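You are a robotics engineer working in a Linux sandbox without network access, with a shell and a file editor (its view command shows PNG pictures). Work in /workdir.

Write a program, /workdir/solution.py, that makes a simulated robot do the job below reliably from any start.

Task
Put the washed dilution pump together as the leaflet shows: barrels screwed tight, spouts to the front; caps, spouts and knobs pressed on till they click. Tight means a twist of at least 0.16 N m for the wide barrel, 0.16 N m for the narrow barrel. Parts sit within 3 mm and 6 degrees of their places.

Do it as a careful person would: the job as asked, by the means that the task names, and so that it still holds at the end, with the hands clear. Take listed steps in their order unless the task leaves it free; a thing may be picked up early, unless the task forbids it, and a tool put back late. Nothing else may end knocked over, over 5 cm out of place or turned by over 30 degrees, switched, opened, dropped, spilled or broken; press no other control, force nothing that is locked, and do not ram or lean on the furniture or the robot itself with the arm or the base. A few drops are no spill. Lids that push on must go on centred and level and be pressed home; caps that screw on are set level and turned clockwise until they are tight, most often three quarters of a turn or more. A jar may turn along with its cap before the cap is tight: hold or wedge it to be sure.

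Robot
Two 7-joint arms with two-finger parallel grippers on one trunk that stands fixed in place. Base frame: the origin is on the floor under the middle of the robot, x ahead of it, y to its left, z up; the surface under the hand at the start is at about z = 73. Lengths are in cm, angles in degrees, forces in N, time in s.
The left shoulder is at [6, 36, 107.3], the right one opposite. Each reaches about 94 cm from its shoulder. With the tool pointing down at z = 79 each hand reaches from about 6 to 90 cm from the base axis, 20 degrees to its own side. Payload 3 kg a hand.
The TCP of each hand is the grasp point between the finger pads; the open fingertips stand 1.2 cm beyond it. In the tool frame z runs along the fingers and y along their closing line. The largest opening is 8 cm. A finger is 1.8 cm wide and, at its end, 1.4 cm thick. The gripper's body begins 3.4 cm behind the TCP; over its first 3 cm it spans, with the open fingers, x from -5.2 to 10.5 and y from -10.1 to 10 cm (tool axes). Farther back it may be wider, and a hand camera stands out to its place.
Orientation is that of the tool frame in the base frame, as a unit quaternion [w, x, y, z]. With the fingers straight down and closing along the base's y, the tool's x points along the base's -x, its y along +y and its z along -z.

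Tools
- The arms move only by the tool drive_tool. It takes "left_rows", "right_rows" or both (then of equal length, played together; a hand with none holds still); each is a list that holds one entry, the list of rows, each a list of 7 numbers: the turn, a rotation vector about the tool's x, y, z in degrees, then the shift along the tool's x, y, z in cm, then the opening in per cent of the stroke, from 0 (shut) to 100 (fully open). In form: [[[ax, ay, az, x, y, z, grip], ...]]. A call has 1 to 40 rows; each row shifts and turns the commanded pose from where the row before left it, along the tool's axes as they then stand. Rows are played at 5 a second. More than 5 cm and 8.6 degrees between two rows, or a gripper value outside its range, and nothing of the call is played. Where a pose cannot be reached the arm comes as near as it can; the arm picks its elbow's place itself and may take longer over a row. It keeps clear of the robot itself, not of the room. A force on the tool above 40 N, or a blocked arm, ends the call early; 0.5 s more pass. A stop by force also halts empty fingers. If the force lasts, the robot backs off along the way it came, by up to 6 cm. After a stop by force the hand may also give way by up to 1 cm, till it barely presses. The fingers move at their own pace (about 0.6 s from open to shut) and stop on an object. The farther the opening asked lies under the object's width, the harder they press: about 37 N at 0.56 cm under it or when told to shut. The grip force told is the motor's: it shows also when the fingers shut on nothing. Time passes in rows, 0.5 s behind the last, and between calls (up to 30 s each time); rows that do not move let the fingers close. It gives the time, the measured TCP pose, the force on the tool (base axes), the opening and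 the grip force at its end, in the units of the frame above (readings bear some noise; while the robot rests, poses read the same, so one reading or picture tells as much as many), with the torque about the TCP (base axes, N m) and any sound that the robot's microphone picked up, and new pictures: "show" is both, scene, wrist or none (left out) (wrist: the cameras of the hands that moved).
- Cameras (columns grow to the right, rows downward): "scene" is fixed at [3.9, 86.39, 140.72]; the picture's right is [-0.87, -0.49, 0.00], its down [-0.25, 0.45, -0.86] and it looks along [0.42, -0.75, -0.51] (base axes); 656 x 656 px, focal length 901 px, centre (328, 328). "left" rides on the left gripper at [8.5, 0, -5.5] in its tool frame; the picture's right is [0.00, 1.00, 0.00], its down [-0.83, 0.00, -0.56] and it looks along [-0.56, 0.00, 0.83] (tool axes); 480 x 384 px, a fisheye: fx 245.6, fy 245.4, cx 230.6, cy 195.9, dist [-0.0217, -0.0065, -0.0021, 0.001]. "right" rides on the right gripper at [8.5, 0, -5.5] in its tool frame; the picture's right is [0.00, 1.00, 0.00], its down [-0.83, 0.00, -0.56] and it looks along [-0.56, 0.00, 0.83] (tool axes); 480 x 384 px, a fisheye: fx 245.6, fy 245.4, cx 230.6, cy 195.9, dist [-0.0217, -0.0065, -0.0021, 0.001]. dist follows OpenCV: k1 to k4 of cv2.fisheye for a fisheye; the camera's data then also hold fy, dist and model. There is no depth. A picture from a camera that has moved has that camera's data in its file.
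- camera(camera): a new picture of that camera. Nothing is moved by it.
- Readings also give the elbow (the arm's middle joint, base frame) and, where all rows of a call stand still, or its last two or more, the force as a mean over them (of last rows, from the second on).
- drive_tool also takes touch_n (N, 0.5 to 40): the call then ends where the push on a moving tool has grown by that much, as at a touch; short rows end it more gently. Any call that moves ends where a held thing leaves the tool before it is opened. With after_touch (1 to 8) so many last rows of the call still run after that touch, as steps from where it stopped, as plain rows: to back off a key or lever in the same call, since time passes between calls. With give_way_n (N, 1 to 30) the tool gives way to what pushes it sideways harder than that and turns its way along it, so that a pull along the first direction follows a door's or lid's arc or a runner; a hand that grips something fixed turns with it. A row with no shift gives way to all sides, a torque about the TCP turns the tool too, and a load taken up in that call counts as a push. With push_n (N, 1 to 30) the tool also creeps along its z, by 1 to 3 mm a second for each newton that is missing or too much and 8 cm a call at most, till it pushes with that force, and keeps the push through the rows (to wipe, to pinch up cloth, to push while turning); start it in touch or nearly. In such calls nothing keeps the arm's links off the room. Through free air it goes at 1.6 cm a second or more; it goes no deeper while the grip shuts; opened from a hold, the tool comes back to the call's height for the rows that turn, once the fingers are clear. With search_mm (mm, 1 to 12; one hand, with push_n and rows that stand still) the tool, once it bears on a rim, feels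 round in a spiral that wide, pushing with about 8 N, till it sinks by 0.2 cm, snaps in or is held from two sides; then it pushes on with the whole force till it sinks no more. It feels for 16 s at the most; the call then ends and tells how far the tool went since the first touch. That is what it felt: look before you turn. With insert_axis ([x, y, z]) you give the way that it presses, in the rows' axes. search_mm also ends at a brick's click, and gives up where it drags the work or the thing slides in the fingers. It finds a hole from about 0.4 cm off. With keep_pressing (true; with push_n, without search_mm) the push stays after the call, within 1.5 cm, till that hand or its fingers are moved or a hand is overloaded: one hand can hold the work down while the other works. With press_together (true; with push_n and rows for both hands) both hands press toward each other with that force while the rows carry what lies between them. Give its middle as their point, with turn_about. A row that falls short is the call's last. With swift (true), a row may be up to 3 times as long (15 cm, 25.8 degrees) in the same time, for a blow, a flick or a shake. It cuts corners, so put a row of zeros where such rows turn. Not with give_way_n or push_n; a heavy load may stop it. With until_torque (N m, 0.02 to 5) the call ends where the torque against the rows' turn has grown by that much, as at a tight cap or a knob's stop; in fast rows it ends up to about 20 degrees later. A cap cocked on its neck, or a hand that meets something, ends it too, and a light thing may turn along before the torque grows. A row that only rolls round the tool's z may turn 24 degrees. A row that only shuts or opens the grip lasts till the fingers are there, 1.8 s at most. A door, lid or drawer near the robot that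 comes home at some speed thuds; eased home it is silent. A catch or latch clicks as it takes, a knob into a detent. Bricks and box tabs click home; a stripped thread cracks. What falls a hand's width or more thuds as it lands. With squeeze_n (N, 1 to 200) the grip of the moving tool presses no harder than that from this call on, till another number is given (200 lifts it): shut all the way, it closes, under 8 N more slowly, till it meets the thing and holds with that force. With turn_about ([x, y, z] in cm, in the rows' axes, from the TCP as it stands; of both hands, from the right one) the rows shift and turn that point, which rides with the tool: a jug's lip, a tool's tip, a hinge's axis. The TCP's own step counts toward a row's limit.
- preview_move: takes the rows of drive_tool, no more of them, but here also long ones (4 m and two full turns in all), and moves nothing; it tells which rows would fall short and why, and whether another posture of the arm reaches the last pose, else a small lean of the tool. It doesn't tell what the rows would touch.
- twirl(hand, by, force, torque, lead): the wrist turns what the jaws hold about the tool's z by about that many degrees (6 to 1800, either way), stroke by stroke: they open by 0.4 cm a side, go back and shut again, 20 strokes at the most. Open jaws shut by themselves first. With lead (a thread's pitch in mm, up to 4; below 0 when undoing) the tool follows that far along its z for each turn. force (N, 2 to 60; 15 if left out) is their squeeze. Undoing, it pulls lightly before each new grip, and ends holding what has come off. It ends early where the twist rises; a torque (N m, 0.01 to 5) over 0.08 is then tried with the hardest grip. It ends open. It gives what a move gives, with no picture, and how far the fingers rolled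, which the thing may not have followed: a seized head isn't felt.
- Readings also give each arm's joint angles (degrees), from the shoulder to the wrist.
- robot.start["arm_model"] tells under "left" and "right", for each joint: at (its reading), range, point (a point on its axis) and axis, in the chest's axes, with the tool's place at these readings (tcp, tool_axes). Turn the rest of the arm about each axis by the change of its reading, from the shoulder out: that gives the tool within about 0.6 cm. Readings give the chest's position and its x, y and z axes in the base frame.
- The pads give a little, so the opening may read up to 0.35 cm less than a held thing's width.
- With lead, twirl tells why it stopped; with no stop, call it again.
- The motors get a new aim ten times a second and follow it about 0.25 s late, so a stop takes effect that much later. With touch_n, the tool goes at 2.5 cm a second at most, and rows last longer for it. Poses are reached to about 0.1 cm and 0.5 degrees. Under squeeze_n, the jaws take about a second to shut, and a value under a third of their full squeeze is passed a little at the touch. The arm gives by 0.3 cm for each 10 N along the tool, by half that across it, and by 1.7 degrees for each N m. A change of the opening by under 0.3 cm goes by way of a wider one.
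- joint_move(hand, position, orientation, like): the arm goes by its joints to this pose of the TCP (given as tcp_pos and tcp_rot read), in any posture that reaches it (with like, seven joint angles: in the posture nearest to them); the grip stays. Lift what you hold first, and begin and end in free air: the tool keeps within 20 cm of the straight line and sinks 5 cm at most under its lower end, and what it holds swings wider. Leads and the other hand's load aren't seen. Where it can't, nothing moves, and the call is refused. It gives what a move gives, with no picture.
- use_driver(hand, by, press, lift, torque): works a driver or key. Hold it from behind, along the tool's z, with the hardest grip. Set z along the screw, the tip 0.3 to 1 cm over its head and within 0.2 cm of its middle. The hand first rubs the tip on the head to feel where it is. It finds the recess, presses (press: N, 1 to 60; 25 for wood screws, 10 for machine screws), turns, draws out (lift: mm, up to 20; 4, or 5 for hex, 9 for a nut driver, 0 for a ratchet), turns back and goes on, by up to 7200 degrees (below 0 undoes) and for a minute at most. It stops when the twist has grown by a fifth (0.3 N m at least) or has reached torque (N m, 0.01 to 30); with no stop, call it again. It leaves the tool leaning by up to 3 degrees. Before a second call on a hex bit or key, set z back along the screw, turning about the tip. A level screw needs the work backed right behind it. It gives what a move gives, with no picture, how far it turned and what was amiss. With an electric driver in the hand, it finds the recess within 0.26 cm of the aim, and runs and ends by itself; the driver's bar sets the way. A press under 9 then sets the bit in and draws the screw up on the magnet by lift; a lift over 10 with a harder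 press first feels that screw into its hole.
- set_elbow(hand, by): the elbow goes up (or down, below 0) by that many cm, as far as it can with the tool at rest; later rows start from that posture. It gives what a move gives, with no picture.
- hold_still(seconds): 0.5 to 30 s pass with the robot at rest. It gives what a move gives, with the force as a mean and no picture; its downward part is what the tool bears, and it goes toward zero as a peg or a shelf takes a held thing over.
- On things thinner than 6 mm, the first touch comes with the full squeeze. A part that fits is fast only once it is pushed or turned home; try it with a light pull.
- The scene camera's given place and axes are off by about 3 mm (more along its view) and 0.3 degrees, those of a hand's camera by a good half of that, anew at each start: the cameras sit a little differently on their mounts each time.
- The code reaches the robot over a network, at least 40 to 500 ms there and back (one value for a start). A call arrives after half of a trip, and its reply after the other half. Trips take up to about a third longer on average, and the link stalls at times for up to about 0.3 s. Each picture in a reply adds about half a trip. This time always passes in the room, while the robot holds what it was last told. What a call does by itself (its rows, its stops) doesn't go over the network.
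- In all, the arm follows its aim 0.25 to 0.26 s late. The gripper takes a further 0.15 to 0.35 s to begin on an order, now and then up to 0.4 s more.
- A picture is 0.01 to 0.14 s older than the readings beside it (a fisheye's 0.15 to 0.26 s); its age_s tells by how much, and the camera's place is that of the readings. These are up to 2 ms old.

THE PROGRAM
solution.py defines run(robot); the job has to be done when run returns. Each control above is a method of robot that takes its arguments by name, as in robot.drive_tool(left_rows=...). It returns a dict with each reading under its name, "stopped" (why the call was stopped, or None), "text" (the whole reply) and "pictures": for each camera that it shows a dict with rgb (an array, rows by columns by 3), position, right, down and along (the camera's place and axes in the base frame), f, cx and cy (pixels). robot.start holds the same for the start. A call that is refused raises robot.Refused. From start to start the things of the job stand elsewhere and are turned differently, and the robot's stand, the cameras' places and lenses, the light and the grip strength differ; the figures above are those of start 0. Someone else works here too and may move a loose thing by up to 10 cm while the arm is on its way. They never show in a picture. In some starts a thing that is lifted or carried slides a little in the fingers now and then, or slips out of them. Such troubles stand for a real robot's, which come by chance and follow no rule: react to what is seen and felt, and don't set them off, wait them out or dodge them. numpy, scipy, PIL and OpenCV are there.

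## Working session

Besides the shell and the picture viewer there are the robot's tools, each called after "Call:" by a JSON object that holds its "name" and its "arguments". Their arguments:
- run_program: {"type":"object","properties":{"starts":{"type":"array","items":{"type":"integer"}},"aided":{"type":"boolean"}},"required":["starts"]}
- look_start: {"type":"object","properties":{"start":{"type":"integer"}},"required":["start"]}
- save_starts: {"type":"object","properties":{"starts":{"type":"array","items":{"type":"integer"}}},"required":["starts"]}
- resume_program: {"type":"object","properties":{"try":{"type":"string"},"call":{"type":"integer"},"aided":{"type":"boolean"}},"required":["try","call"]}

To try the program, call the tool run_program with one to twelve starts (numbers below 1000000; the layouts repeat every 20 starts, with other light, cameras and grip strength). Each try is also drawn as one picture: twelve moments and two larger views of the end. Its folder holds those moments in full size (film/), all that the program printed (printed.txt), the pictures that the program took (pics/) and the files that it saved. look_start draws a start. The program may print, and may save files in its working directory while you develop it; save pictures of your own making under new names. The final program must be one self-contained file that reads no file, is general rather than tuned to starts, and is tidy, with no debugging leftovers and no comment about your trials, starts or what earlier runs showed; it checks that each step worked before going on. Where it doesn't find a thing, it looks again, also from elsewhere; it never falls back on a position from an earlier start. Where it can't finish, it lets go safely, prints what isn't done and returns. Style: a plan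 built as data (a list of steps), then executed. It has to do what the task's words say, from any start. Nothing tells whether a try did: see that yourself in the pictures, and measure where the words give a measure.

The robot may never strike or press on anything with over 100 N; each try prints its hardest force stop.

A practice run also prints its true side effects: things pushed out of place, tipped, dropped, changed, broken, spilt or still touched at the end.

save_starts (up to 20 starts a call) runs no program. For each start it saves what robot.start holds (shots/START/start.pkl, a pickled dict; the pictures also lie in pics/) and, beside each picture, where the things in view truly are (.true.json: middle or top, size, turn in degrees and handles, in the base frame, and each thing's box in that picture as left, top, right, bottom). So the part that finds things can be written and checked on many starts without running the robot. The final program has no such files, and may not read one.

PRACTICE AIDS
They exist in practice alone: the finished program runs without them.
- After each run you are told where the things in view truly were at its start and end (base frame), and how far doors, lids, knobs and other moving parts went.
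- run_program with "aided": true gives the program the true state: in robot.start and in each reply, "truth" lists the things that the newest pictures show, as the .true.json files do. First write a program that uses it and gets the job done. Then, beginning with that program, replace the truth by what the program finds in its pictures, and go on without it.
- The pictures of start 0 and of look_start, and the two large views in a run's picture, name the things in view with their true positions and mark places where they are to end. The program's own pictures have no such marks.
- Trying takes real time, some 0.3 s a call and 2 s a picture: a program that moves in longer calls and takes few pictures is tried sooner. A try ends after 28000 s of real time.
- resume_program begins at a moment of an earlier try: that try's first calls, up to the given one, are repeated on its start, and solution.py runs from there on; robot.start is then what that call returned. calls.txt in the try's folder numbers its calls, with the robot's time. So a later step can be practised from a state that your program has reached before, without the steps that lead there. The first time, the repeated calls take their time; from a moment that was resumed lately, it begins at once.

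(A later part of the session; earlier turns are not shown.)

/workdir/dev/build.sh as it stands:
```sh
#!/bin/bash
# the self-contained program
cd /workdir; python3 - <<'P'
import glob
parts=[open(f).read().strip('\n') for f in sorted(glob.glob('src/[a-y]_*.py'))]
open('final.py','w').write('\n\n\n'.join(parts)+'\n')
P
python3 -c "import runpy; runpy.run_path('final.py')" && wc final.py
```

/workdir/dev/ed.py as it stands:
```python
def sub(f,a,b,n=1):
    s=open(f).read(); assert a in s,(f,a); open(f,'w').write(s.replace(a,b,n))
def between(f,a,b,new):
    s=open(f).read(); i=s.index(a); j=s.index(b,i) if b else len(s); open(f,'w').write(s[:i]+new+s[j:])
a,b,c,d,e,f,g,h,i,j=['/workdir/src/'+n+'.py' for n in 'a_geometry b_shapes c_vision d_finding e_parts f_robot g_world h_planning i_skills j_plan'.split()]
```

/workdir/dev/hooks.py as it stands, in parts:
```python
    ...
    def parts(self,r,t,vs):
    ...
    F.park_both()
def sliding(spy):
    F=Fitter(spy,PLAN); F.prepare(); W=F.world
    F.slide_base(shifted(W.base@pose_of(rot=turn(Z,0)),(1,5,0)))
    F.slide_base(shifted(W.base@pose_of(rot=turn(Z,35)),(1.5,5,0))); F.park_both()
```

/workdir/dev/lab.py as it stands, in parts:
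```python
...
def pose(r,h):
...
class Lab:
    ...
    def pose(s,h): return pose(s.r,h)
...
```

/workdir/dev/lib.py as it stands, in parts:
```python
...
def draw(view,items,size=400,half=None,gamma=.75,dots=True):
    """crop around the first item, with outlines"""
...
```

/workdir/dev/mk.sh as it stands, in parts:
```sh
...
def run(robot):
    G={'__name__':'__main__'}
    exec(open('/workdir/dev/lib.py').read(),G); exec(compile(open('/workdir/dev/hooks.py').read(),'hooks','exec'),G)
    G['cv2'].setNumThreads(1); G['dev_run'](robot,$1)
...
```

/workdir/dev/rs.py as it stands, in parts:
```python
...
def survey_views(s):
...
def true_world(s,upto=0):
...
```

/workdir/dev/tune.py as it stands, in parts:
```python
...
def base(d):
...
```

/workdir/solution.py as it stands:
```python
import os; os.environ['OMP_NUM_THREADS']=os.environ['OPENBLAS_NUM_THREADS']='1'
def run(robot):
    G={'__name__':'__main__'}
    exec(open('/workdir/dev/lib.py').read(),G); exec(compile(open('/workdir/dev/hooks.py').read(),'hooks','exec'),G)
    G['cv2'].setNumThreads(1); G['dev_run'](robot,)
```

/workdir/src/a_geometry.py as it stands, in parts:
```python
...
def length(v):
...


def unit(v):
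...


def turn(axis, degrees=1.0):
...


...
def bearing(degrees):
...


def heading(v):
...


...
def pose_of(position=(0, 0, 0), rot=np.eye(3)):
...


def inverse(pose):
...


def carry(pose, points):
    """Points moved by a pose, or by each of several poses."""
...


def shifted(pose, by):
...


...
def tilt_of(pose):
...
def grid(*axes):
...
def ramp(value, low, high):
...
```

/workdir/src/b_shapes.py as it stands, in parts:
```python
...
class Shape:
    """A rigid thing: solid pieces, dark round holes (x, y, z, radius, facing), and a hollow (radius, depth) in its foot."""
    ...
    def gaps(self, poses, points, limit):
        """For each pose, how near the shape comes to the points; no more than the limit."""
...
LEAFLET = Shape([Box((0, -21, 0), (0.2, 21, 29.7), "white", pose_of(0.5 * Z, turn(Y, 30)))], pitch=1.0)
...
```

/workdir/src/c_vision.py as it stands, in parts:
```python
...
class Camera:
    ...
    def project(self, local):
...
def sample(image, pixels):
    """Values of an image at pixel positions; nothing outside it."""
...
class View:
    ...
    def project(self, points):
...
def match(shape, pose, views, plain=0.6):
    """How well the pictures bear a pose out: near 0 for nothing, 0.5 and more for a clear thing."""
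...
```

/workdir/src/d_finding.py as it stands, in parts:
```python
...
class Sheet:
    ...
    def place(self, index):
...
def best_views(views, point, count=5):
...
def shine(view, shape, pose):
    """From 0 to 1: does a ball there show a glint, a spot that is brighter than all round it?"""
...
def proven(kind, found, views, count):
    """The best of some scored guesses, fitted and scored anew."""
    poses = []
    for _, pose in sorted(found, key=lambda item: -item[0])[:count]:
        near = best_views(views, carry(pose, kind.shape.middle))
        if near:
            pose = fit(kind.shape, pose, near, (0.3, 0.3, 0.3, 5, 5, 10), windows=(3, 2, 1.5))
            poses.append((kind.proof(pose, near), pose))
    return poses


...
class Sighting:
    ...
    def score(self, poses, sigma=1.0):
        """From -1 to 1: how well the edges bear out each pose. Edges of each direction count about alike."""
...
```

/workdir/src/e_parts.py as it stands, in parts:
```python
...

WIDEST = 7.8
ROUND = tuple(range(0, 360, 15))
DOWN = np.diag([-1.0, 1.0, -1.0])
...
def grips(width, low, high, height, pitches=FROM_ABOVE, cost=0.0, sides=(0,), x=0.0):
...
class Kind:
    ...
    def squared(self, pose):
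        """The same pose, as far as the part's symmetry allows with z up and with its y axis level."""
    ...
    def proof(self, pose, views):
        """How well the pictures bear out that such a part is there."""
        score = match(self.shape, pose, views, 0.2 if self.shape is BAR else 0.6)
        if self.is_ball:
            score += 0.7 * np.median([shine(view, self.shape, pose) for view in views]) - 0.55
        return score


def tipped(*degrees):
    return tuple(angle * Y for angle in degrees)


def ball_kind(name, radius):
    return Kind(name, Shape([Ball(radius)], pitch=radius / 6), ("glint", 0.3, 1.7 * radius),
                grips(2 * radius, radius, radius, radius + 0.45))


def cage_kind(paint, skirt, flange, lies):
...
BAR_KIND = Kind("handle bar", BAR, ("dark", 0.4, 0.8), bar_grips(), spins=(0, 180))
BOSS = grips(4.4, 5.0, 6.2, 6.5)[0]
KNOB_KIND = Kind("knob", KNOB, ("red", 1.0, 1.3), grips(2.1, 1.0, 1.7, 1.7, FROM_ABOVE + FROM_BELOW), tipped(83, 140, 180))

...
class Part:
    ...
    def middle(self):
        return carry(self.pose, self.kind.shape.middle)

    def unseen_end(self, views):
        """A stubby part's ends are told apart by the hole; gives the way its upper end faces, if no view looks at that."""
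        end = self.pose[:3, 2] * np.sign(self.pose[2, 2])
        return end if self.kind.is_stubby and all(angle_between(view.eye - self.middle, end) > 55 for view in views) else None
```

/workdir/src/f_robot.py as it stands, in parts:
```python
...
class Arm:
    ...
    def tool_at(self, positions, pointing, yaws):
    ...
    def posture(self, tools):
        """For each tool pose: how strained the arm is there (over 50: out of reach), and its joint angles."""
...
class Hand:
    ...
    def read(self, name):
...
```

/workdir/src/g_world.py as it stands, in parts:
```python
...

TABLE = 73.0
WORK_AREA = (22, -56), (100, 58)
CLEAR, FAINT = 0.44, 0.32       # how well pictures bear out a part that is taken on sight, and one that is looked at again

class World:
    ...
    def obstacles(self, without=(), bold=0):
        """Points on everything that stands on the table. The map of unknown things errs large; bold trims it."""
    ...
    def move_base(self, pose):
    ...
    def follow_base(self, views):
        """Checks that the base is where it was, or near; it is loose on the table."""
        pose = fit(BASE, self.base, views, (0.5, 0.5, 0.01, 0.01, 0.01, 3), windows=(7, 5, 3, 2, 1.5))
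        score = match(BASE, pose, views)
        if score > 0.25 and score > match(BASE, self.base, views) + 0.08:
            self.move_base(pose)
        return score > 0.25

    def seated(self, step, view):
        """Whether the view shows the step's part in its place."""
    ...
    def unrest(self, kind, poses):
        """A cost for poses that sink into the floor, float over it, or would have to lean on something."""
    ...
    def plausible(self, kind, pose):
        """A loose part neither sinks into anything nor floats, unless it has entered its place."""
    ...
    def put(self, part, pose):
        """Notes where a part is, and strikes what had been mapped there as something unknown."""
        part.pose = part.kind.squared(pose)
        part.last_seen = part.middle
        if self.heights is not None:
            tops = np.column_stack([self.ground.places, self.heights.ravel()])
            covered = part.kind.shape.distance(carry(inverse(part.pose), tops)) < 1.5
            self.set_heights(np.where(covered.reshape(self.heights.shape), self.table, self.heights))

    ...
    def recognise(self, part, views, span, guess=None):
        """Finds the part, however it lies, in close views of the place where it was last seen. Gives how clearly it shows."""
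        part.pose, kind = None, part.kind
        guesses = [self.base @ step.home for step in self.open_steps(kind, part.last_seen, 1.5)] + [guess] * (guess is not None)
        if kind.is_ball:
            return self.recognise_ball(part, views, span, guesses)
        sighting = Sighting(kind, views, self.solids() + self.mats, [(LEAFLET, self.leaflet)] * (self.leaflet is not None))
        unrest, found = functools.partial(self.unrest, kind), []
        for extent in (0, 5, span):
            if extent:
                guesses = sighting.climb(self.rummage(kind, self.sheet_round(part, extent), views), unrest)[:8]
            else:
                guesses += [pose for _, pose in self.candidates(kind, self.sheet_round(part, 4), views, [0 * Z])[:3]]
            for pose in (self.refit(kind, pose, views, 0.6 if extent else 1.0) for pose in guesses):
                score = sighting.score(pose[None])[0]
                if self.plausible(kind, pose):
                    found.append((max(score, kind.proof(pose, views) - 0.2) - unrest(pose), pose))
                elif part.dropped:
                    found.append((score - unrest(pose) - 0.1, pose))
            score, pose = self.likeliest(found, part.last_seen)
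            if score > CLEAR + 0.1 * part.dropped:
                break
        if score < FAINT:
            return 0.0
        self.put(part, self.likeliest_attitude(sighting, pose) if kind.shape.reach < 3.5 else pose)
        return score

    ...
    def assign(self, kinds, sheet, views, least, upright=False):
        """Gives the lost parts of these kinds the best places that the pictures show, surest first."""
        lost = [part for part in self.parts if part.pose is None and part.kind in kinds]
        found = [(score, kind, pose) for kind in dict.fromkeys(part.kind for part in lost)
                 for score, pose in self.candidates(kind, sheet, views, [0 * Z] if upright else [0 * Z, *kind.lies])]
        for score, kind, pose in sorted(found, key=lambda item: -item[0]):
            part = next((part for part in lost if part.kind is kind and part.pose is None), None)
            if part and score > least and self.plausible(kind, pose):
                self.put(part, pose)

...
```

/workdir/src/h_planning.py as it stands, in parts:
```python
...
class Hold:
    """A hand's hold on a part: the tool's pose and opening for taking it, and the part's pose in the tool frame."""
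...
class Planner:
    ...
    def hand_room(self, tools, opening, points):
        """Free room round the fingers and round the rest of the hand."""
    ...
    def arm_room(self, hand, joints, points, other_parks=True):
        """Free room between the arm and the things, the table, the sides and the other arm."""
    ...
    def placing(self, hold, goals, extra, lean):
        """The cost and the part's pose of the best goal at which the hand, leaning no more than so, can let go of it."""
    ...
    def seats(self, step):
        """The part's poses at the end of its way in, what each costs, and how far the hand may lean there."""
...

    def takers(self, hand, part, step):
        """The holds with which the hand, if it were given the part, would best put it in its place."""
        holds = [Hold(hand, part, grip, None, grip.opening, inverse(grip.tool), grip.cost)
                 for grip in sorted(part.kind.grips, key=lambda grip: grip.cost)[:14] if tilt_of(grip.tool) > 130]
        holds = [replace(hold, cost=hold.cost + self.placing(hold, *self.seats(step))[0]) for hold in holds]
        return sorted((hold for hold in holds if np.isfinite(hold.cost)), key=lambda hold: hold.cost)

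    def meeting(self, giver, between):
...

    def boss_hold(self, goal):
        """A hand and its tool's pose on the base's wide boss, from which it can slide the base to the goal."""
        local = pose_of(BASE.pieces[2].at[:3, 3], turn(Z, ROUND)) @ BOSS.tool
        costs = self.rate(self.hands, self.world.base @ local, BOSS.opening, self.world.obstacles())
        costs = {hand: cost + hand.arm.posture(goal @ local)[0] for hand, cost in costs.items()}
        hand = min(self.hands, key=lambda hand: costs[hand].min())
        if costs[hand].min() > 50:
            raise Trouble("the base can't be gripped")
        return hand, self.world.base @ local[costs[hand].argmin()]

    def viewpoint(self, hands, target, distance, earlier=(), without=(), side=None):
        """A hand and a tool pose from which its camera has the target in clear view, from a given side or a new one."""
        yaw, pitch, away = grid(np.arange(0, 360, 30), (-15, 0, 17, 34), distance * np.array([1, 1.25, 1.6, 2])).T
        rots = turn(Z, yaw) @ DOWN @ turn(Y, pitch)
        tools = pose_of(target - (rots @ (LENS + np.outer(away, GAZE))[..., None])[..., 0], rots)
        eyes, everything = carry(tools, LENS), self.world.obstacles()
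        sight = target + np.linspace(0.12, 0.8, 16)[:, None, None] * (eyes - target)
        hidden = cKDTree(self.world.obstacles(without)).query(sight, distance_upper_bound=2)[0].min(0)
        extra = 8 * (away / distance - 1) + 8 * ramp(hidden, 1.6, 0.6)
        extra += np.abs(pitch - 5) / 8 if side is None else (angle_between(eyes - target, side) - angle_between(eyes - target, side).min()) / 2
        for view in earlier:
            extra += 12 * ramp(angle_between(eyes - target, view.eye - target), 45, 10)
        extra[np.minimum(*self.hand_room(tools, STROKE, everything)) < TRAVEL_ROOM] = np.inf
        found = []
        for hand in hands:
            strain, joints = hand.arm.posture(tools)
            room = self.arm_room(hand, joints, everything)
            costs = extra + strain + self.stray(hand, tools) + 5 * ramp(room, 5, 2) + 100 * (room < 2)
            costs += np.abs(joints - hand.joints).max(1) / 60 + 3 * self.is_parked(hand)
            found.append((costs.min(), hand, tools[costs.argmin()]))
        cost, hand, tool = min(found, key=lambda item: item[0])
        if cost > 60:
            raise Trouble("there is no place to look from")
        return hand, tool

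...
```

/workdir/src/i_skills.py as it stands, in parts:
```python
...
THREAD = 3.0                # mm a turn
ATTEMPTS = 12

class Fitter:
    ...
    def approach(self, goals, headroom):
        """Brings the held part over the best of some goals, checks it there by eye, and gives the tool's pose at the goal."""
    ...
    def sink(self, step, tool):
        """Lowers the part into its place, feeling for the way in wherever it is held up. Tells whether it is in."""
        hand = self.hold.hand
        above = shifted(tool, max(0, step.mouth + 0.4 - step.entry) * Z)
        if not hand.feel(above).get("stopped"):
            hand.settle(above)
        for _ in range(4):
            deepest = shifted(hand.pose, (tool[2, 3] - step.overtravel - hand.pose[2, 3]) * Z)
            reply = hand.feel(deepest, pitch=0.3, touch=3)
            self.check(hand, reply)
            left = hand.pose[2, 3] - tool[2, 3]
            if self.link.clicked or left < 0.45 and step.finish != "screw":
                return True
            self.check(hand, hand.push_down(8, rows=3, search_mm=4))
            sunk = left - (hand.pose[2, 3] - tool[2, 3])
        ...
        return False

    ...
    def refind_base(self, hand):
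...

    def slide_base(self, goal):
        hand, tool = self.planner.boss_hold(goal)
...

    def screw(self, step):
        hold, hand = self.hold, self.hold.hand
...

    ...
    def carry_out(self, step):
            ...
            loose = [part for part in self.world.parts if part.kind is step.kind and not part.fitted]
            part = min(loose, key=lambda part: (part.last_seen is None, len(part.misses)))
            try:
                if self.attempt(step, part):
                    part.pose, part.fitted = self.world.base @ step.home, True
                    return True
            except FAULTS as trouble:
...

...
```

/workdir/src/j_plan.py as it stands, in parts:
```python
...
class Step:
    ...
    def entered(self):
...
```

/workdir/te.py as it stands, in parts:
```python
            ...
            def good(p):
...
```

```bash
cd /workdir; cp -r src /tmp/src_bak9; cat > /tmp/e.py <<'P'
exec(open('/workdir/dev/ed.py').read())
sub(e,'''            score += 0.7 * np.median([shine(view, self.shape, pose) for view in views]) - 0.55
        return score
''','''            score += 0.7 * np.median([shine(view, self.shape, pose) for view in views]) - 0.55
        return score

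    def doubt(self, pose, views):
        """A cost for a standing plunger whose rod shows no darker than its disc: a clear bottle with a tube has that outline too."""
        paint, radius, height = self.mark
        if paint != "white" or tilt_of(pose) > 30 or pose[2, 3] > TABLE + 3:
            return 0.0
        disc, stem = 0.7 * radius * bearing(np.array(ROUND)) + height * Z, np.outer(np.arange(2, 7.5, 0.25), Z)
        light = np.array([[np.median(sample(view.paint(paint), view.project(carry(pose, points)))) for view in views]
                          for points in (disc, stem)])
        return 0.2 * ramp(np.mean(light[0] - light[1]), 0.35, 0.05)
''')
sub(e,'''        return carry(self.pose, self.kind.shape.middle)
''','''        return carry(self.pose, self.kind.shape.middle)

    def set_pose(self, pose):
        self.pose = self.kind.squared(pose)
        self.last_seen = self.middle
''')
sub(e,'BOSS = grips(4.4, 5.0, 6.2, 6.5)[0]\n','')
sub(e,'WIDEST = 7.8\n','TABLE = 73.0\nWIDEST = 7.8\n')
sub(g,'TABLE = 73.0\n','')
sub(d,'poses.append((kind.proof(pose, near), pose))','poses.append((kind.proof(pose, near) - kind.doubt(pose, near), pose))')
sub(g,'''        part.pose = part.kind.squared(pose)
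        part.last_seen = part.middle
''','''        part.set_pose(pose)
''')
sub(g,'''            if part and score > least and self.plausible(kind, pose):
                self.put(part, pose)''','''            if part and score > least and self.plausible(kind, pose):
                part.set_pose(pose)''')
sub(g,'''                score = sighting.score(pose[None])[0]
                if self.plausible(kind, pose):
                    found.append((max(score, kind.proof(pose, views) - 0.2) - unrest(pose), pose))
                elif part.dropped:
                    found.append((score - unrest(pose) - 0.1, pose))''','''                score, cost = sighting.score(pose[None])[0], unrest(pose) + kind.doubt(pose, views)
                if self.plausible(kind, pose):
                    found.append((max(score, kind.proof(pose, views) - 0.2) - cost, pose))
                elif part.dropped:
                    found.append((score - cost - 0.1, pose))''')
sub(g,'''        """Checks that the base is where it was, or near; it is loose on the table."""''','''        """Checks, by the base or by the parts that hide it, that the pump is where it was, or near; it is loose on the table."""''')
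sub(g,'''        return score > 0.25

''','''        return score > 0.25 or any(match(part.kind.shape, part.pose, views) > 0.4
                                   for part in self.parts if part.fitted and part.kind.shape.reach > 1.7)

''')
between(i,'    def slide_base(self, goal):','    def screw(self, step):','')
between(h,'    def boss_hold(self, goal):','    def viewpoint(self','')
P
python3 /tmp/e.py; cat > /tmp/a.py <<'P'
from dev.rs import *
for k in kinds: print(k.name, round(k.shape.reach,2))
S,vs=survey_views(18); F,W,P=true_world(18,10)
near=best_views(vs,carry(W.leaflet,LEAFLET.middle),12)
ims=[draw(v,[(LEAFLET,W.leaflet)],size=500,half=200,dots=False) for v in near[:6]]
cv2.imwrite('v/a.png',np.vstack([np.hstack(ims[:3]),np.hstack(ims[3:6])]))
P
dev/py /tmp/a.py; sed -n 195,245p src/b_shapes.py
```

```text
large ball 0.9
small ball 0.6
blue cage 1.56
orange cage 1.48
wide barrel 5.04
narrow barrel 4.62
wide plunger 5.08
narrow plunger 4.82
blue cap 2.78
orange cap 1.91
spout 3.97
handle bar 7.61
knob 1.34


def tube(radius, a, b):
    a, b = np.array(a, float), np.array(b, float)
    return rod(radius, 0, np.linalg.norm(b - a), at=pose_of(a, swing(Z, unit(b - a))), rims=False)


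def finger_pieces(opening, inset=0.0):
    pieces = []
    for side in (1, -1):
        face = side * opening / 2
        pieces.append(Box((-0.9, face + side * inset, -0.75), (0.9, face + side * 1.5, 1.15)))
        pieces.append(Box((-1.05, face + side * max(0.3, 5 * inset), -2.0), (1.05, face + side * 2.2, -0.6)))
        pieces.append(Box((-1.1, face + side * max(0.3, 5 * inset), -4.0), (1.1, face + side * 2.75, -2.0)))
    return pieces


@functools.lru_cache(maxsize=None)
def gripper_shape(opening):
    """What the hand hides from its own camera, in the tool frame."""
    return Shape([Box((-2.1, -10.2, -10.0), (2.1, 10.2, -3.3))] + finger_pieces(opening, 0.2))


@functools.lru_cache(maxsize=None)
def fingers_shape(opening):
    return Shape(finger_pieces(opening))


HAND = Shape([Box((-2.1, -10.2, -11), (2.1, 10.2, -3.4)), Box((-5.2, -1.8, -9), (3.1, 1.8, -4.5)),
              Box((6.4, -2, -9), (11, 2, -3.8)), Box((2, -0.6, -10.5), (8, 0.6, -5.5)),
              Box((-3, 0, -15.5), (3, 9, -11)), rod(4.6, -22, -9)])


@functools.lru_cache(maxsize=None)
def whole_hand(opening):
    return Shape(HAND.pieces + finger_pieces(opening))


def cage_shape(skirt, flange, paint):
    profile = [(skirt - 0.12, 0), (skirt, 0.15), (skirt, 1.2), (flange, 1.2), (flange, 1.5), (0.6, 1.5), (0.6, 2.7)]
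    return Shape([Round(profile, paint)], holes=[(0, 0, 2.7, 0.3, 1)], pitch=0.15)


def cap_shape(radius, paint):
    return Shape([rod(radius, 0, 1.3, paint)], [(0, 0, 1.3, 0.5, 1), (0, 0, 0.9, 0.5, -1)], (radius - 0.25, 0.9), radius / 10)


def barrel_shape(collar, radius, paint):
    return Shape([rod(collar, 0, 1.7, paint), rod(radius, 1.7, 8.5)], pitch=collar / 10)
```

View /workdir/v/a.png

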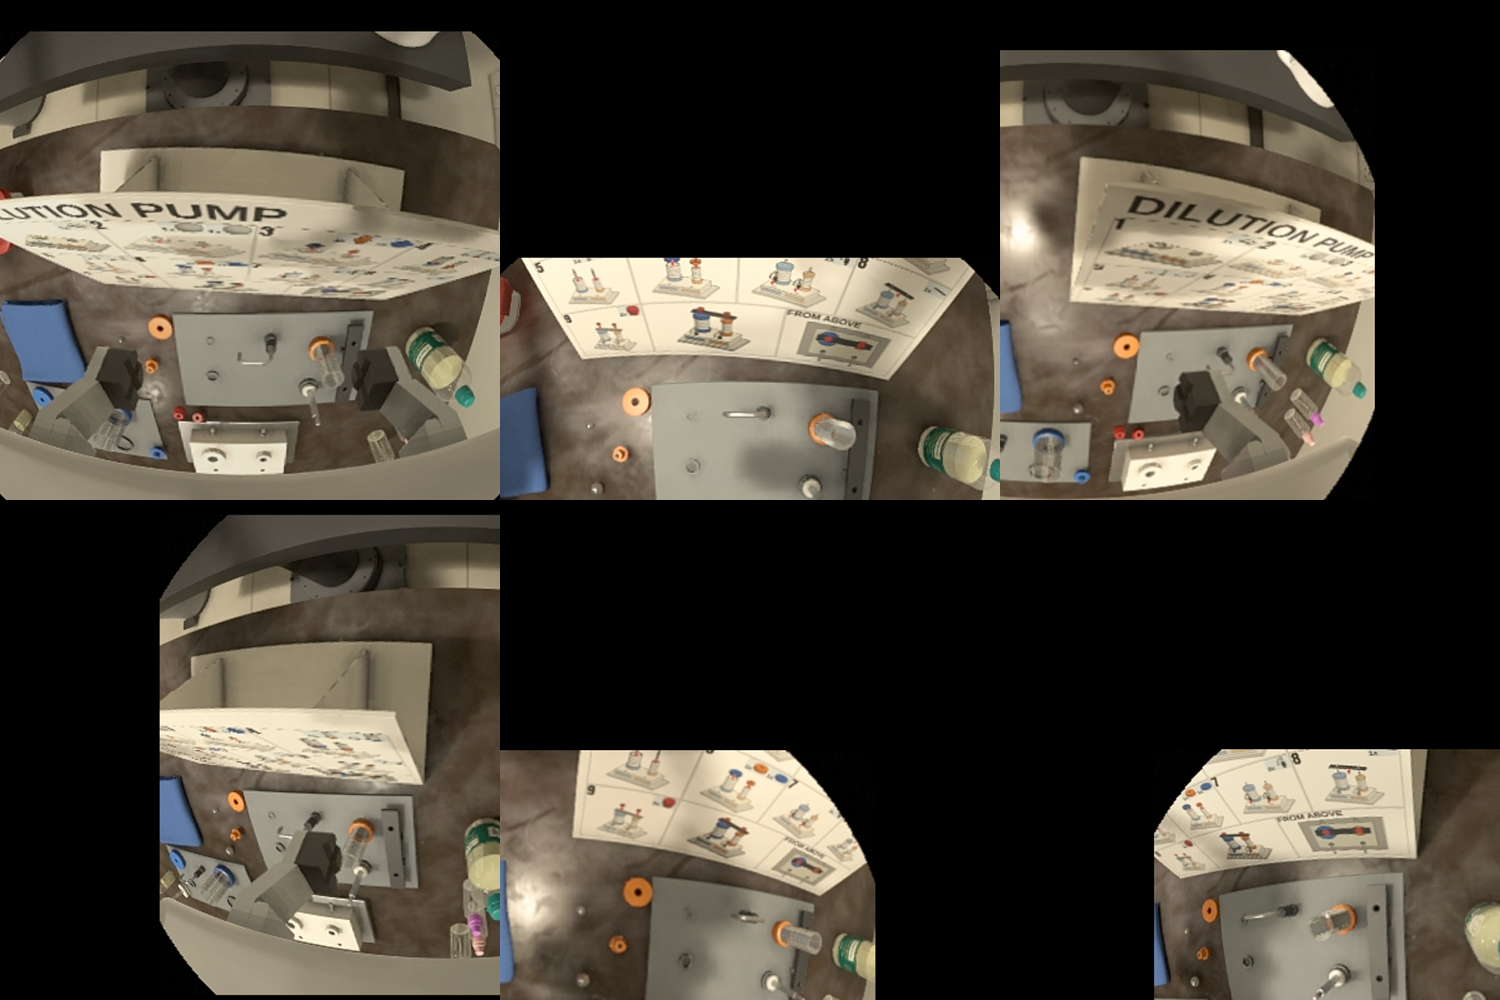

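```bash
cd /workdir; cat > /tmp/a.py <<'P'
from dev.rs import *
F,W,P=true_world(18,10)
print(W.base[:3,3],heading(W.base[:3,0]),W.leaflet[:3,3],heading(W.leaflet[:3,0]))
for t in start_truth(18): print(t['name'],t['centre'],t.get('tilt'),end='; ')
print()
L=F.hands[0]; print(L.arm.low,L.arm.high,L.arm.points)
pts=W.obstacles()
for pos in [(86,7.5,83),(86,7.5,85),(86,16.5,83),(84,4,83)]:
    print(pos)
    for hand in F.hands:
      for ay in range(-40,41,10):
        row=''
        for ax in range(-15,46,5):
            d=unit(np.array([np.tan(np.radians(ax)),np.tan(np.radians(ay)),-1]))
            tools=hand.arm.tool_at(np.array([pos]*1,float),d[None],np.array([hand.arm.mid_yaw]))
            s,j=hand.arm.posture(tools); r=P.arm_room(hand,j,pts)
            row+=(f'{s[0]:4.0f}/{r[0]:3.0f}' if s[0]<50 else '   .    ')
        if row.strip(' .'): print(hand.side[0],f'{ay:4d}',row)
P
dev/py /tmp/a.py
```

```text
[82.18 11.97 72.96] -179.95732478721035 [50.39 13.64 73.05] 175.89881460135362
large valve ball [67.5, -5.9, 73.9] 0; blue valve cage [85.1, -4.7, 75.1] 0; wide plunger [86.0, -35.7, 78.0] 17; small valve ball [58.4, -6.3, 73.6] 0; orange valve cage [62.5, -1.4, 74.3] 0; narrow plunger [67.0, 23.8, 78.5] 0; handle bar [62.5, 29.8, 75.2] 0; wide barrel [74.8, -10.8, 78.0] 0; blue barrel cap [74.2, -29.1, 74.4] 0; spout [75.0, -21.3, 77.2] 4; red knob [73.4, 1.6, 73.9] 180; narrow barrel [59.2, 25.0, 78.0] 0; orange barrel cap [55.7, 1.0, 73.6] 0; spout [57.5, 15.2, 77.2] 4; red knob [73.9, 5.0, 74.2] 149; flip lid of the solution bottle [60.6, 43.8, 89.3] None; 
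[-164.  -99. -164.    6. -164.  -33. -209.] [164.  99. 164. 174. 164. 179. 119.] [[  6.01  35.99 107.32]
 [  6.01  35.99 107.32]
 [  2.65  36.13 138.74]
 [ 10.81  35.31 139.62]
 [ 47.95  31.64 127.37]
 [ 47.95  31.64 127.37]
 [ 56.71  30.79 116.67]]
(86, 7.5, 83)
l  -40    .       .       .       .      41/ -2   1/  2   0/  1   0/  1   0/  1   0/  0   0/  0   1/  0   2/  1
l  -30    .       .       .       .       .       1/  3   0/  3   0/  2   0/  2   0/  2   1/  2   1/  2   2/  2
l  -20    .       .       .       .       .       2/  3   0/  4   0/  4   0/  3   0/  3   1/  3   1/  3   2/  4
l  -10    .       .       .       .       .      32/ -1   0/  5   0/  5   0/  4   0/  4   0/  4   1/  4   1/  4
l    0    .       .       .       .       .       .       3/  2   0/  4   0/  4   0/  4   0/  3   0/  3   1/  3
l   10    .       .       .       .       .       .       .       2/  2   0/  4   0/  4   0/  4   0/  4   0/  4
l   20    .       .       .       .       .       .       .       .       3/  1   0/  4   0/  4   0/  4   0/  4
l   30    .       .       .       .       .       .       .       .       .       .       1/  3   0/  4   0/  4
l   40    .       .       .       .       .       .       .       .       .       .       .       5/ -2   1/  2
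r   20    .       .       .       .       .       .       .       .       .       .       .       .       6/  4
r   30    .       .       .       .       .       .       .       .       .       .       .       7/  5   5/  5
r   40    .       .       .       .       .       .       .       .       .       .       .       7/  5   5/  5
(86, 7.5, 85)
l  -40    .       .       .       .       5/ -0   1/  4   0/  3   0/  3   0/  3   0/  2   0/  2   1/  2   2/  2
l  -30    .       .       .       .      43/ -1   1/  5   0/  5   0/  4   0/  4   0/  4   0/  3   1/  3   2/  4
l  -20    .       .       .       .       .       1/  4   0/  6   0/  6   0/  5   0/  5   0/  5   1/  5   2/  5
l  -10    .       .       .       .       .       5/  1   0/  6   0/  6   0/  6   0/  6   0/  5   1/  5   1/  5
l    0    .       .       .       .       .       .       2/  4   0/  6   0/  6   0/  6   0/  5   0/  5   1/  5
l   10    .       .       .       .       .       .       .       1/  4   0/  6   0/  6   0/  5   0/  5   0/  5
l   20    .       .       .       .       .       .       .       .       2/  3   0/  5   0/  6   0/  5   0/  5
l   30    .       .       .       .       .       .       .       .       .       5/ -1   1/  4   0/  5   0/  6
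l   40    .       .       .       .       .       .       .       .       .       .       .       3/  1   0/  3
r   10    .       .       .       .       .       .       .       .       .       .       .       .       5/  5
r   20    .       .       .       .       .       .       .       .       .       .       .       4/  5   2/  5
r   30    .       .       .       .       .       .       .       .       .       .       6/  6   3/  6   2/  6
r   40    .       .       .       .       .       .       .       .       .       .       5/  7   2/  7   2/  6
(86, 16.5, 83)
l  -40    .       .       .       6/ -1   1/  4   0/  4   0/  5   0/  5   0/  6   0/  6   0/  6   1/  6   2/  5
l  -30    .       .       .      24/ -1   0/  5   0/  6   0/  6   0/  6   0/  5   0/  5   1/  5   1/  5   2/  5
l  -20    .       .       .       .       1/  5   0/  6   0/  5   0/  5   0/  5   0/  4   1/  4   1/  4   2/  4
l  -10    .       .       .       .       1/  4   0/  6   0/  5   0/  5   0/  4   0/  4   1/  4   1/  4   2/  4
l    0    .       .       .       .       5/  1   0/  5   0/  5   0/  4   0/  4   0/  4   0/  3   1/  3   1/  3
l   10    .       .       .       .       .       1/  4   0/  5   0/  4   0/  4   0/  4   0/  4   0/  4   1/  4
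l   20    .       .       .       .       .       .       1/  4   0/  4   0/  3   0/  3   0/  3   0/  3   0/  4
l   30    .       .       .       .       .       .       .       1/  2   0/  2   0/  2   0/  2   0/  2   0/  2
l   40    .       .       .       .       .       .       .       .       3/  1   0/  0   0/  0   0/  0   0/  1
(84, 4, 83)
l  -40    .       .       .       .       1/  1   0/  1   0/  1   0/  1   0/  1   0/  1   1/  1   1/  2   2/  3
l  -30    .       .       .       .       1/  3   0/  3   0/  3   0/  3   0/  3   0/  3   1/  4   1/  4   2/  4
l  -20    .       .       .       .       5/ -0   0/  4   0/  4   0/  4   0/  4   0/  4   1/  4   1/  4   2/  5
l  -10    .       .       .       .       .       2/  3   0/  5   0/  4   0/  4   0/  4   0/  4   1/  5   1/  5
l    0    .       .       .       .       .       .       1/  4   0/  5   0/  5   0/  5   0/  5   0/  5   1/  5
l   10    .       .       .       .       .       .       .       1/  4   0/  5   0/  6   0/  6   0/  6   0/  6
l   20    .       .       .       .       .       .       .       .       2/  2   0/  4   0/  5   0/  5   0/  5
l   30    .       .       .       .       .       .       .       .       .      35/ -2   1/  2   0/  4   0/  4
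l   40    .       .       .       .       .       .       .       .       .       .       .       5/ -2   1/  1
r  -20    .       .       .       .       .       .       .       .       .       .       .       .       2/  4
r  -10    .       .       .       .       .       .       .       .       .       .       3/  4   1/  5   0/  5
r    0    .       .       .       .       .       .       .       .       .       2/  5   0/  5   0/  5   0/  6
r   10    .       .       .       .       .       .       .       .       1/  6   0/  6   0/  6   0/  6   1/  6
r   20    .       .       .       .       .       .       .       2/  7   0/  7   0/  7   0/  7   1/  7   1/  7
r   30    .       .       .       .       .       .       4/ 18   1/ 17   0/  8   0/  8   0/  8   1/  8   1/  8
r   40    .       .       .       .       .       .       3/ 17   1/ 17   0/ 16   0/ 15   0/ 14   1/ 12   1/  8
```

```bash
cd /workdir; cat > /tmp/a.py <<'P'
from dev.rs import *
for k in (10,11):
    F,W,P=true_world(18,k); step=PLAN[k]; part=W.parts[k]
    pts=W.obstacles([part]); seat=W.base@step.entered
    near=pts[length(pts-seat[:3,3])<32]
    G=grid((1.0,1.5,2.1,2.7,3.3),np.arange(-60,61,5),np.arange(-45,46,5),(0,180),(0,0.6))
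    tools=np.array([seat@pose_of((x,0,6.3),turn(X,r)@turn(Z,s)@DOWN@turn(Y,p))@pose_of(-d*Z) for x,r,p,s,d in G])
    f,b=P.hand_room(tools,1.8,near); ok=np.flatnonzero((f>0.05)&(b>0.05))
    for hand in F.hands:
        s,j=hand.arm.posture(tools[ok]); r=P.arm_room(hand,j,pts); good=(s<50)&(r>0.5)
        print(k,hand.side,len(ok),good.sum())
        idx=np.flatnonzero(good); idx=idx[np.argsort(-b[ok][idx])][:14]
        for i in idx: print('  ',G[ok[i]],f'f {f[ok[i]]:.2f} b {b[ok[i]]:.2f} strain {s[i]:.1f} arm {r[i]:.1f}',j[i].round())
P
dev/py /tmp/a.py
```

```text
10 left 4289 0
10 right 4289 0
11 left 3392 144
   [  3.3 -60.   15.  180.    0.6] f 2.60 b 1.49 strain 3.7 arm 0.6 [  -7.   78.   27.   45.   44.   51. -202.]
   [  3.3 -60.   15.  180.    0. ] f 2.60 b 1.25 strain 4.0 arm 0.8 [  -6.   79.   27.   43.   44.   51. -202.]
   [  3.3 -55.   15.  180.    0.6] f 2.60 b 1.25 strain 2.7 arm 1.3 [  -6.   76.   25.   47.   41.   48. -200.]
   [  2.7 -50.   10.  180.    0.6] f 2.60 b 1.18 strain 2.7 arm 1.4 [  -2.   77.   19.   40.   38.   56. -195.]
   [  3.3 -55.   15.  180.    0. ] f 2.60 b 1.14 strain 2.9 arm 1.8 [  -5.   77.   25.   45.   41.   49. -200.]
   [  3.3 -50.   15.  180.    0.6] f 2.60 b 1.05 strain 1.9 arm 2.2 [  -4.   74.   23.   48.   38.   47. -198.]
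   [  3.3 -50.   15.  180.    0. ] f 2.60 b 1.01 strain 2.0 arm 2.5 [  -3.   75.   22.   46.   38.   47. -197.]
   [  2.1 -55.   10.  180.    0.6] f 2.60 b 0.98 strain 2.7 arm 0.9 [  -5.   76.   22.   45.   41.   56. -199.]
   [  2.7 -45.   10.  180.    0.6] f 2.60 b 0.94 strain 2.0 arm 2.3 [  -1.   75.   17.   42.   35.   55. -192.]
   [  3.3 -60.   20.  180.    0.6] f 2.60 b 0.93 strain 4.3 arm 0.7 [ -11.   75.   34.   55.   43.   40. -206.]
   [  1.  -50.    5.  180.    0.6] f 2.60 b 0.91 strain 2.4 arm 1.3 [  -2.   76.   18.   42.   38.   61. -195.]
   [  2.7 -50.   10.  180.    0. ] f 2.56 b 0.90 strain 3.4 arm 0.5 [  -1.   79.   19.   38.   37.   57. -194.]
   [  3.3 -45.   15.  180.    0.6] f 2.60 b 0.90 strain 1.2 arm 3.2 [  -2.   72.   20.   49.   35.   45. -195.]
   [  3.3 -45.   15.  180.    0. ] f 2.60 b 0.90 strain 1.4 arm 3.3 [  -2.   74.   20.   47.   35.   46. -194.]
11 right 3392 0
```

```bash
cd /workdir; cat > /tmp/a.py <<'P'
from dev.rs import *
k=10
F,W,P=true_world(18,k); step=PLAN[k]; part=W.parts[k]; B0=W.base.copy(); hand=F.hands[0]
G=grid((1.0,2.1,3.3),np.arange(-60,61,10),np.arange(-40,41,5),(0,180),(0.5,))
local=np.array([pose_of((x,0,6.3),turn(X,r)@turn(Z,s)@DOWN@turn(Y,p))@pose_of(-d*Z) for x,r,p,s,d in G])
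def best(seat,n=1):
    pts=W.obstacles([part]); near=pts[length(pts-seat[:3,3])<25]
    tools=seat@local
    s,j=hand.arm.posture(tools); ok=np.flatnonzero(s<50); r=P.arm_room(hand,j[ok],pts); ok=ok[r>1]
    if not len(ok): return 'none'
    f,b=P.hand_room(tools[ok],1.8,near); m=np.minimum(f*2,b); o=np.argsort(-m)[:n]
    return ' | '.join(f'{m[i]:.2f} {G[ok[i]][:4]} s{s[ok[i]]:.0f} '+str([round(float(Shape([p]).gaps(tools[ok[i]][None],near,2)[0]),1) for p in HAND.pieces]) for i in o)
if sys.argv[1]=='a':
  for spin in range(-135,136,15): print(spin,best(W.base@step.entered@pose_of(rot=turn(Z,spin)),2),flush=True)
else:
  for th in (0,10,20,27):
    for d in [(0,0),(0,4.5),(-2,4),(-3.2,3.2)]:
        W.move_base(shifted(B0@pose_of(rot=turn(Z,th)),(*d,0))); print(th,d,best(W.base@step.entered),flush=True)
P
dev/py /tmp/a.py a > /tmp/o1 & dev/py /tmp/a.py b > /tmp/o2; wait; cat /tmp/o1 /tmp/o2
```

```text
-135 -1.18 [  2.1   0.  -35.  180. ] s2 [-1.2, -0.1, 2.0, 2.0, 2.0, 2.0] | -1.18 [ 2.1  0.  35.   0. ] s2 [-1.2, -0.1, 2.0, 2.0, 2.0, 2.0]
-120 -0.97 [ 3.3 20.  40.   0. ] s0 [-0.8, 0.3, 0.5, 1.2, 2.0, 2.0] | -1.16 [  3.3  30.  -35.  180. ] s24 [-1.1, -0.6, 2.0, 2.0, 2.0, 2.0]
-105 -0.30 [ 3.3 50.  35.   0. ] s0 [0.1, -0.3, -0.2, 0.0, 2.0, 2.0] | -0.33 [ 3.3 30.  35.   0. ] s2 [-0.1, 0.2, -0.3, 0.3, 2.0, 2.0]
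-90 -0.27 [ 3.3 30.  15.   0. ] s1 [-0.3, 0.1, 0.5, 0.4, 2.0, 2.0] | -0.42 [ 3.3 50.  25.   0. ] s0 [0.5, 0.0, -0.4, 0.2, 2.0, 2.0]
-75 -0.44 [ 3.3 30.   0.   0. ] s1 [-0.1, -0.1, -0.4, 0.2, 2.0, 0.8] | -0.59 [ 3.3 40.  10.   0. ] s2 [0.8, -0.1, -0.4, -0.6, 2.0, 2.0]
-60 -0.35 [  3.3  20.  -15.    0. ] s1 [-0.3, -0.3, -0.4, 0.1, 2.0, 0.0] | -0.49 [ 2.1 30.  -5.   0. ] s1 [-0.5, -0.3, -0.4, -0.3, 2.0, 0.7]
-45 -0.56 [  3.3  10.  -25.    0. ] s1 [0.0, -0.3, -0.6, -0.1, 2.0, -0.3] | -0.59 [  2.1  20.  -15.    0. ] s1 [-0.3, -0.3, -0.6, -0.0, 2.0, 0.3]
-30 -0.08 [  1. -30.  25. 180.] s6 [-0.1, -0.0, 2.0, 2.0, 2.0, 0.8] | -0.27 [  1. -20. -25.   0.] s1 [-0.3, -0.2, -0.2, 0.8, 2.0, 1.4]
-15 -0.32 [  1. -40.  20. 180.] s2 [0.5, -0.3, 2.0, 2.0, 1.8, -0.1] | -0.40 [  2.1 -40.   25.  180. ] s2 [0.7, -0.4, 2.0, 2.0, 1.7, -0.2]
0 -0.41 [  3.3 -40.   20.  180. ] s1 [0.9, -0.4, 2.0, 2.0, 2.0, 0.2] | -0.42 [  1. -40.  10. 180.] s1 [0.9, -0.4, 2.0, 2.0, 2.0, 0.2]
15 -0.05 [  3.3 -40.   10.  180. ] s0 [0.6, -0.1, 2.0, 2.0, 2.0, 0.4] | -0.13 [  3.3 -50.    5.  180. ] s2 [-0.1, 0.4, 2.0, 2.0, 2.0, 0.2]
30 0.15 [  3.3 -40.   -5.  180. ] s2 [0.1, 0.7, 2.0, 2.0, 2.0, 0.9] | -0.27 [  3.3 -50.   -5.  180. ] s0 [-0.2, 0.7, 2.0, 2.0, 1.9, -0.3]
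45 -1.05 [  1. -10. -15.   0.] s2 [-1.1, 0.1, 0.3, 0.5, 2.0, 1.0] | -1.05 [  1. -10.  15. 180.] s2 [-1.1, -0.4, 2.0, 2.0, 2.0, 1.0]
60 -0.45 [  2.1 -20.    5.  180. ] s0 [-0.5, -0.0, 2.0, 2.0, 2.0, 0.9] | -0.45 [  2.1 -20.   -5.    0. ] s0 [-0.5, 0.1, -0.1, 1.1, 2.0, 0.9]
75 -0.08 [  3.3 -20.    0.    0. ] s0 [-0.1, 0.3, 0.0, 1.6, 2.0, 1.3] | -0.08 [  3.3 -20.    0.  180. ] s0 [-0.1, 0.3, 2.0, 2.0, 2.0, 1.3]
90 -0.04 [  3.3 -10.   20.    0. ] s0 [-0.0, 1.1, 1.9, 2.0, 2.0, 0.3] | -0.04 [  3.3 -10.  -20.  180. ] s0 [-0.0, 1.2, 1.8, 2.0, 2.0, 0.3]
105 -0.10 [  3.3   0.  -30.  180. ] s0 [0.1, -0.1, 0.2, 0.5, 2.0, -0.0] | -0.16 [  3.3   0.  -25.  180. ] s0 [0.1, 0.2, 0.1, 0.5, 2.0, 0.3]
120 -0.60 [  3.3  20.  -30.  180. ] s1 [0.5, -0.2, -0.6, -0.6, 2.0, 0.2] | -0.73 [  3.3  20.  -35.  180. ] s0 [-0.1, -0.7, -0.6, -0.6, 2.0, -0.1]
135 -1.01 [ 3.3  0.  25.   0. ] s4 [-0.9, -0.9, 2.0, 2.0, 2.0, 0.2] | -1.01 [  3.3   0.  -25.  180. ] s0 [-0.9, 0.2, -0.2, 0.2, 2.0, 0.2]
0 (0, 0) -0.41 [  3.3 -40.   20.  180. ] s1 [0.9, -0.4, 2.0, 2.0, 2.0, 0.2]
0 (0, 4.5) -0.00 [  1. -40.   5. 180.] s3 [1.4, -0.0, 2.0, 2.0, 2.0, 1.1]
0 (-2, 4) 0.48 [  1. -40.   0. 180.] s2 [1.6, 0.5, 2.0, 2.0, 2.0, 1.9]
0 (-3.2, 3.2) 1.08 [  3.3 -40.    5.  180. ] s1 [1.4, 1.1, 2.0, 2.0, 2.0, 2.0]
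10 (0, 0) -0.00 [  1. -40.   5. 180.] s1 [1.4, -0.0, 2.0, 2.0, 2.0, 1.1]
10 (0, 4.5) 0.46 [  3.3 -40.   10.  180. ] s1 [1.3, 0.5, 2.0, 2.0, 2.0, 2.0]
10 (-2, 4) 1.08 [  1. -40.  -5. 180.] s2 [1.6, 1.1, 2.0, 2.0, 2.0, 2.0]
10 (-3.2, 3.2) 1.58 [  3.3 -40.    0.  180. ] s1 [1.6, 1.7, 2.0, 2.0, 2.0, 2.0]
20 (0, 0) 0.48 [  1. -40.   0. 180.] s1 [1.6, 0.5, 2.0, 2.0, 2.0, 1.9]
20 (0, 4.5) 1.08 [  3.3 -40.    5.  180. ] s1 [1.4, 1.1, 2.0, 2.0, 2.0, 2.0]
20 (-2, 4) 1.58 [  3.3 -40.    0.  180. ] s0 [1.6, 1.7, 2.0, 2.0, 2.0, 2.0]
20 (-3.2, 3.2) 1.72 [  3.3 -40.   -5.  180. ] s1 [1.7, 2.0, 2.0, 2.0, 2.0, 2.0]
27 (0, 0) 1.08 [  1. -40.  -5. 180.] s2 [1.6, 1.1, 2.0, 2.0, 2.0, 2.0]
27 (0, 4.5) 1.58 [  3.3 -40.    0.  180. ] s1 [1.6, 1.7, 2.0, 2.0, 2.0, 2.0]
27 (-2, 4) 1.72 [  3.3 -40.   -5.  180. ] s0 [1.7, 2.0, 2.0, 2.0, 2.0, 2.0]
27 (-3.2, 3.2) 2.15 [  3.3 -30.   -5.  180. ] s1 [2.0, 2.0, 2.0, 2.0, 2.0, 2.0]
```

```bash
cd /workdir; cat > /tmp/e.py <<'P'
exec(open('/workdir/dev/ed.py').read())
sub(h,'''    def takers(self, hand, part, step):
        """The holds with which the hand, if it were given the part, would best put it in its place."""
        holds = [Hold(hand, part, grip, None, grip.opening, inverse(grip.tool), grip.cost)
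                 for grip in sorted(part.kind.grips, key=lambda grip: grip.cost)[:14] if tilt_of(grip.tool) > 130]
        holds = [replace(hold, cost=hold.cost + self.placing(hold, *self.seats(step))[0]) for hold in holds]
        return sorted((hold for hold in holds if np.isfinite(hold.cost)), key=lambda hold: hold.cost)
''','''    def finishing(self, hand, part, step, count=None):
        """Of so many plainest grips, the holds with which the hand, if it were given the part, could put it in its place."""
        for grip in sorted(part.kind.grips, key=lambda grip: grip.cost)[:count]:
            hold = Hold(hand, part, grip, None, grip.opening, inverse(grip.tool), grip.cost)
            hold.cost += self.placing(hold, *self.seats(step))[0]
            if np.isfinite(hold.cost):
                yield hold

    def takers(self, hand, part, step):
        holds = (hold for hold in self.finishing(hand, part, step, 14) if tilt_of(hold.inside) > 130)
        return sorted(holds, key=lambda hold: hold.cost)

    def reaches(self, part, step):
        return any(any(self.finishing(hand, part, step, count)) for count in (3, None) for hand in self.hands)
''')
sub(i,'''            part = min(loose, key=lambda part: (part.last_seen is None, len(part.misses)))
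''','''            part = min(loose, key=lambda part: (part.last_seen is None, len(part.misses)))
            if not self.planner.reaches(part, step):
                print(f"  neither hand reaches the place of the {step.kind.name}")
                break
''')
sub(i,'''        hand = self.hold.hand
        for _ in range(3):
            base = self.world.base
            goal, view = self.approach(self.planner.seats(step), max(0, step.mouth - step.entry))
            if not self.world.follow_base([view]):
                self.refind_base(hand)
                continue
''','''        hand, headroom = self.hold.hand, max(0, step.mouth - step.entry)
        for _ in range(3):
            base, (goal, view) = self.world.base, self.approach(self.planner.seats(step), headroom)
            if not self.world.follow_base([view]):
                self.refind_base(hand)
                base, (goal, view) = self.world.base, self.approach(self.planner.seats(step), headroom)
''')
sub(i,'ATTEMPTS = 12','ATTEMPTS = 15')
between('/workdir/dev/hooks.py','def sliding(spy):',None,'')
P
python3 /tmp/e.py; cat > /tmp/a.py <<'P'
from dev.rs import *
SURVEYS[14]='016'
l0=load
for s in map(int,sys.argv[1:]):
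    if s==14: continue
    out=[]
    for k in range(15):
        F,W,P=true_world(s,k); t=time.time(); r=P.reaches(W.parts[k],PLAN[k]); out.append(f'{"+" if r else "NO"}{time.time()-t:.1f}')
    print(s,*out,flush=True)
P
dev/py /tmp/a.py 0 1 2 3 4 5 6 7 8 9 > /tmp/o1 & dev/py /tmp/a.py 10 11 12 13 15 16 17 18 19 > /tmp/o2; wait; cat /tmp/o1 /tmp/o2; mkdir -p /tmp/wbak; cp v/w*.pkl /tmp/wbak;  dev/py ts.py 10 1 > /tmp/o1 & dev/py ts.py 2 18 > /tmp/o2; wait; cat /tmp/o1 /tmp/o2
```

```text
0 +0.1 +0.1 +0.0 +0.0 +0.0 +0.0 +0.1 +0.0 +0.0 +0.0 +0.1 +0.1 +0.0 +0.0 +0.0
1 +0.1 +0.1 +0.0 +0.0 +0.0 +0.0 +0.0 +0.0 +0.0 +0.0 +0.0 +0.1 +0.0 +0.0 +0.0
2 +0.0 +0.0 +0.0 +0.0 +0.0 +0.0 +0.0 +0.0 +0.0 +0.0 +0.1 +0.1 +0.0 +0.0 +0.0
3 +0.1 +0.1 +0.0 +0.0 +0.0 +0.0 +0.0 +0.0 +0.0 +0.0 +0.1 +0.1 +0.0 +0.0 +0.0
4 +0.1 +0.0 +0.0 +0.0 +0.0 +0.0 +0.0 +0.0 +0.0 +0.0 +0.1 +0.1 +0.0 +0.0 +0.0
5 +0.0 +0.0 +0.0 +0.0 +0.0 +0.0 +0.0 +0.0 +0.0 +0.0 +0.1 +0.1 +0.0 +0.0 +0.0
6 +0.1 +0.1 +0.1 +0.0 +0.0 +0.0 +0.0 +0.0 +0.0 +0.0 +0.1 +0.1 +0.0 +0.0 +0.0
7 +0.0 +0.0 +0.0 +0.0 +0.0 +0.0 +0.0 +0.0 +0.0 +0.0 +0.1 +0.1 +0.0 +0.0 +0.0
8 +0.1 +0.1 +0.0 +0.0 +0.0 +0.0 +0.0 +0.0 +0.0 +0.0 +0.1 +0.1 +0.0 +0.0 +0.0
9 +0.1 +0.1 +0.1 +0.0 +0.0 +0.0 +0.0 +0.0 +0.0 +0.0 +0.1 +0.1 +0.0 +0.0 +0.0
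10 +0.0 +0.0 +0.0 +0.0 +0.0 +0.0 +0.0 +0.0 +0.0 +0.0 +0.1 +0.1 +0.0 +0.0 +0.0
11 +0.0 +0.1 +0.0 +0.0 +0.0 +0.0 +0.0 +0.0 +0.0 +0.0 +0.1 +0.1 +0.0 +0.0 +0.0
12 +0.1 +0.1 +0.0 +0.0 +0.0 +0.0 +0.0 +0.0 +0.0 +0.0 +0.1 +0.1 +0.0 +0.0 +0.0
13 +0.1 +0.1 +0.0 +0.0 +0.0 +0.0 +0.0 +0.0 +0.0 +0.0 +0.1 +0.1 +0.0 +0.0 +0.0
15 +0.1 +0.0 +0.0 +0.0 +0.0 +0.0 +0.0 +0.0 +0.0 +0.0 +0.1 +0.1 +0.0 +0.0 +0.0
16 +0.0 +0.0 +0.0 +0.0 +0.0 +0.0 +0.0 +0.0 +0.0 +0.0 +0.1 +0.1 +0.0 +0.0 +0.0
17 +0.0 +0.0 +0.0 +0.0 +0.0 +0.0 +0.0 +0.0 +0.0 +0.0 +0.1 +0.1 +0.0 +0.0 +0.0
18 +0.1 +0.1 +0.0 +0.0 +0.0 +0.0 +0.0 +0.0 +0.0 +0.0 NO1.4 NO1.1 +0.0 +0.0 +0.0
19 +0.0 +0.0 +0.0 +0.0 +0.0 +0.0 +0.0 +0.0 +0.0 +0.0 +0.1 +0.1 +0.0 +0.0 +0.0
10 17s {} 2 7614 [85.  2. 73.] ['wide plunger [ 1.  -0.   0.5] tilt 2/23', 'knob [ 0.1  0.  -0.1] tilt 4/83']
1 18s {} 2 8984 [87. -6. 73.] ['knob [-0.1  0.1 -0. ] tilt 2/180']
2 17s {} 2 5954 [93. -1. 73.] ['wide plunger [ 0.9 -0.2  0.2] tilt 1/15']
18 17s {} 2 8389 [50. 14. 73.] ['wide plunger [-0.   0.9  0.5] tilt 1/17', 'knob [ 0.2 -0.  -0.2] tilt 7/149', 'knob [ 0.1  0.  -0.1] tilt 2/180']
```

```bash
cd /workdir; dev/build.sh && cp final.py solution.py; df -h /workdir | tail -1
```

```text
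  2489  15460 130250 final.py
/dev/vda        252G  2.3G   79G   3% /
```

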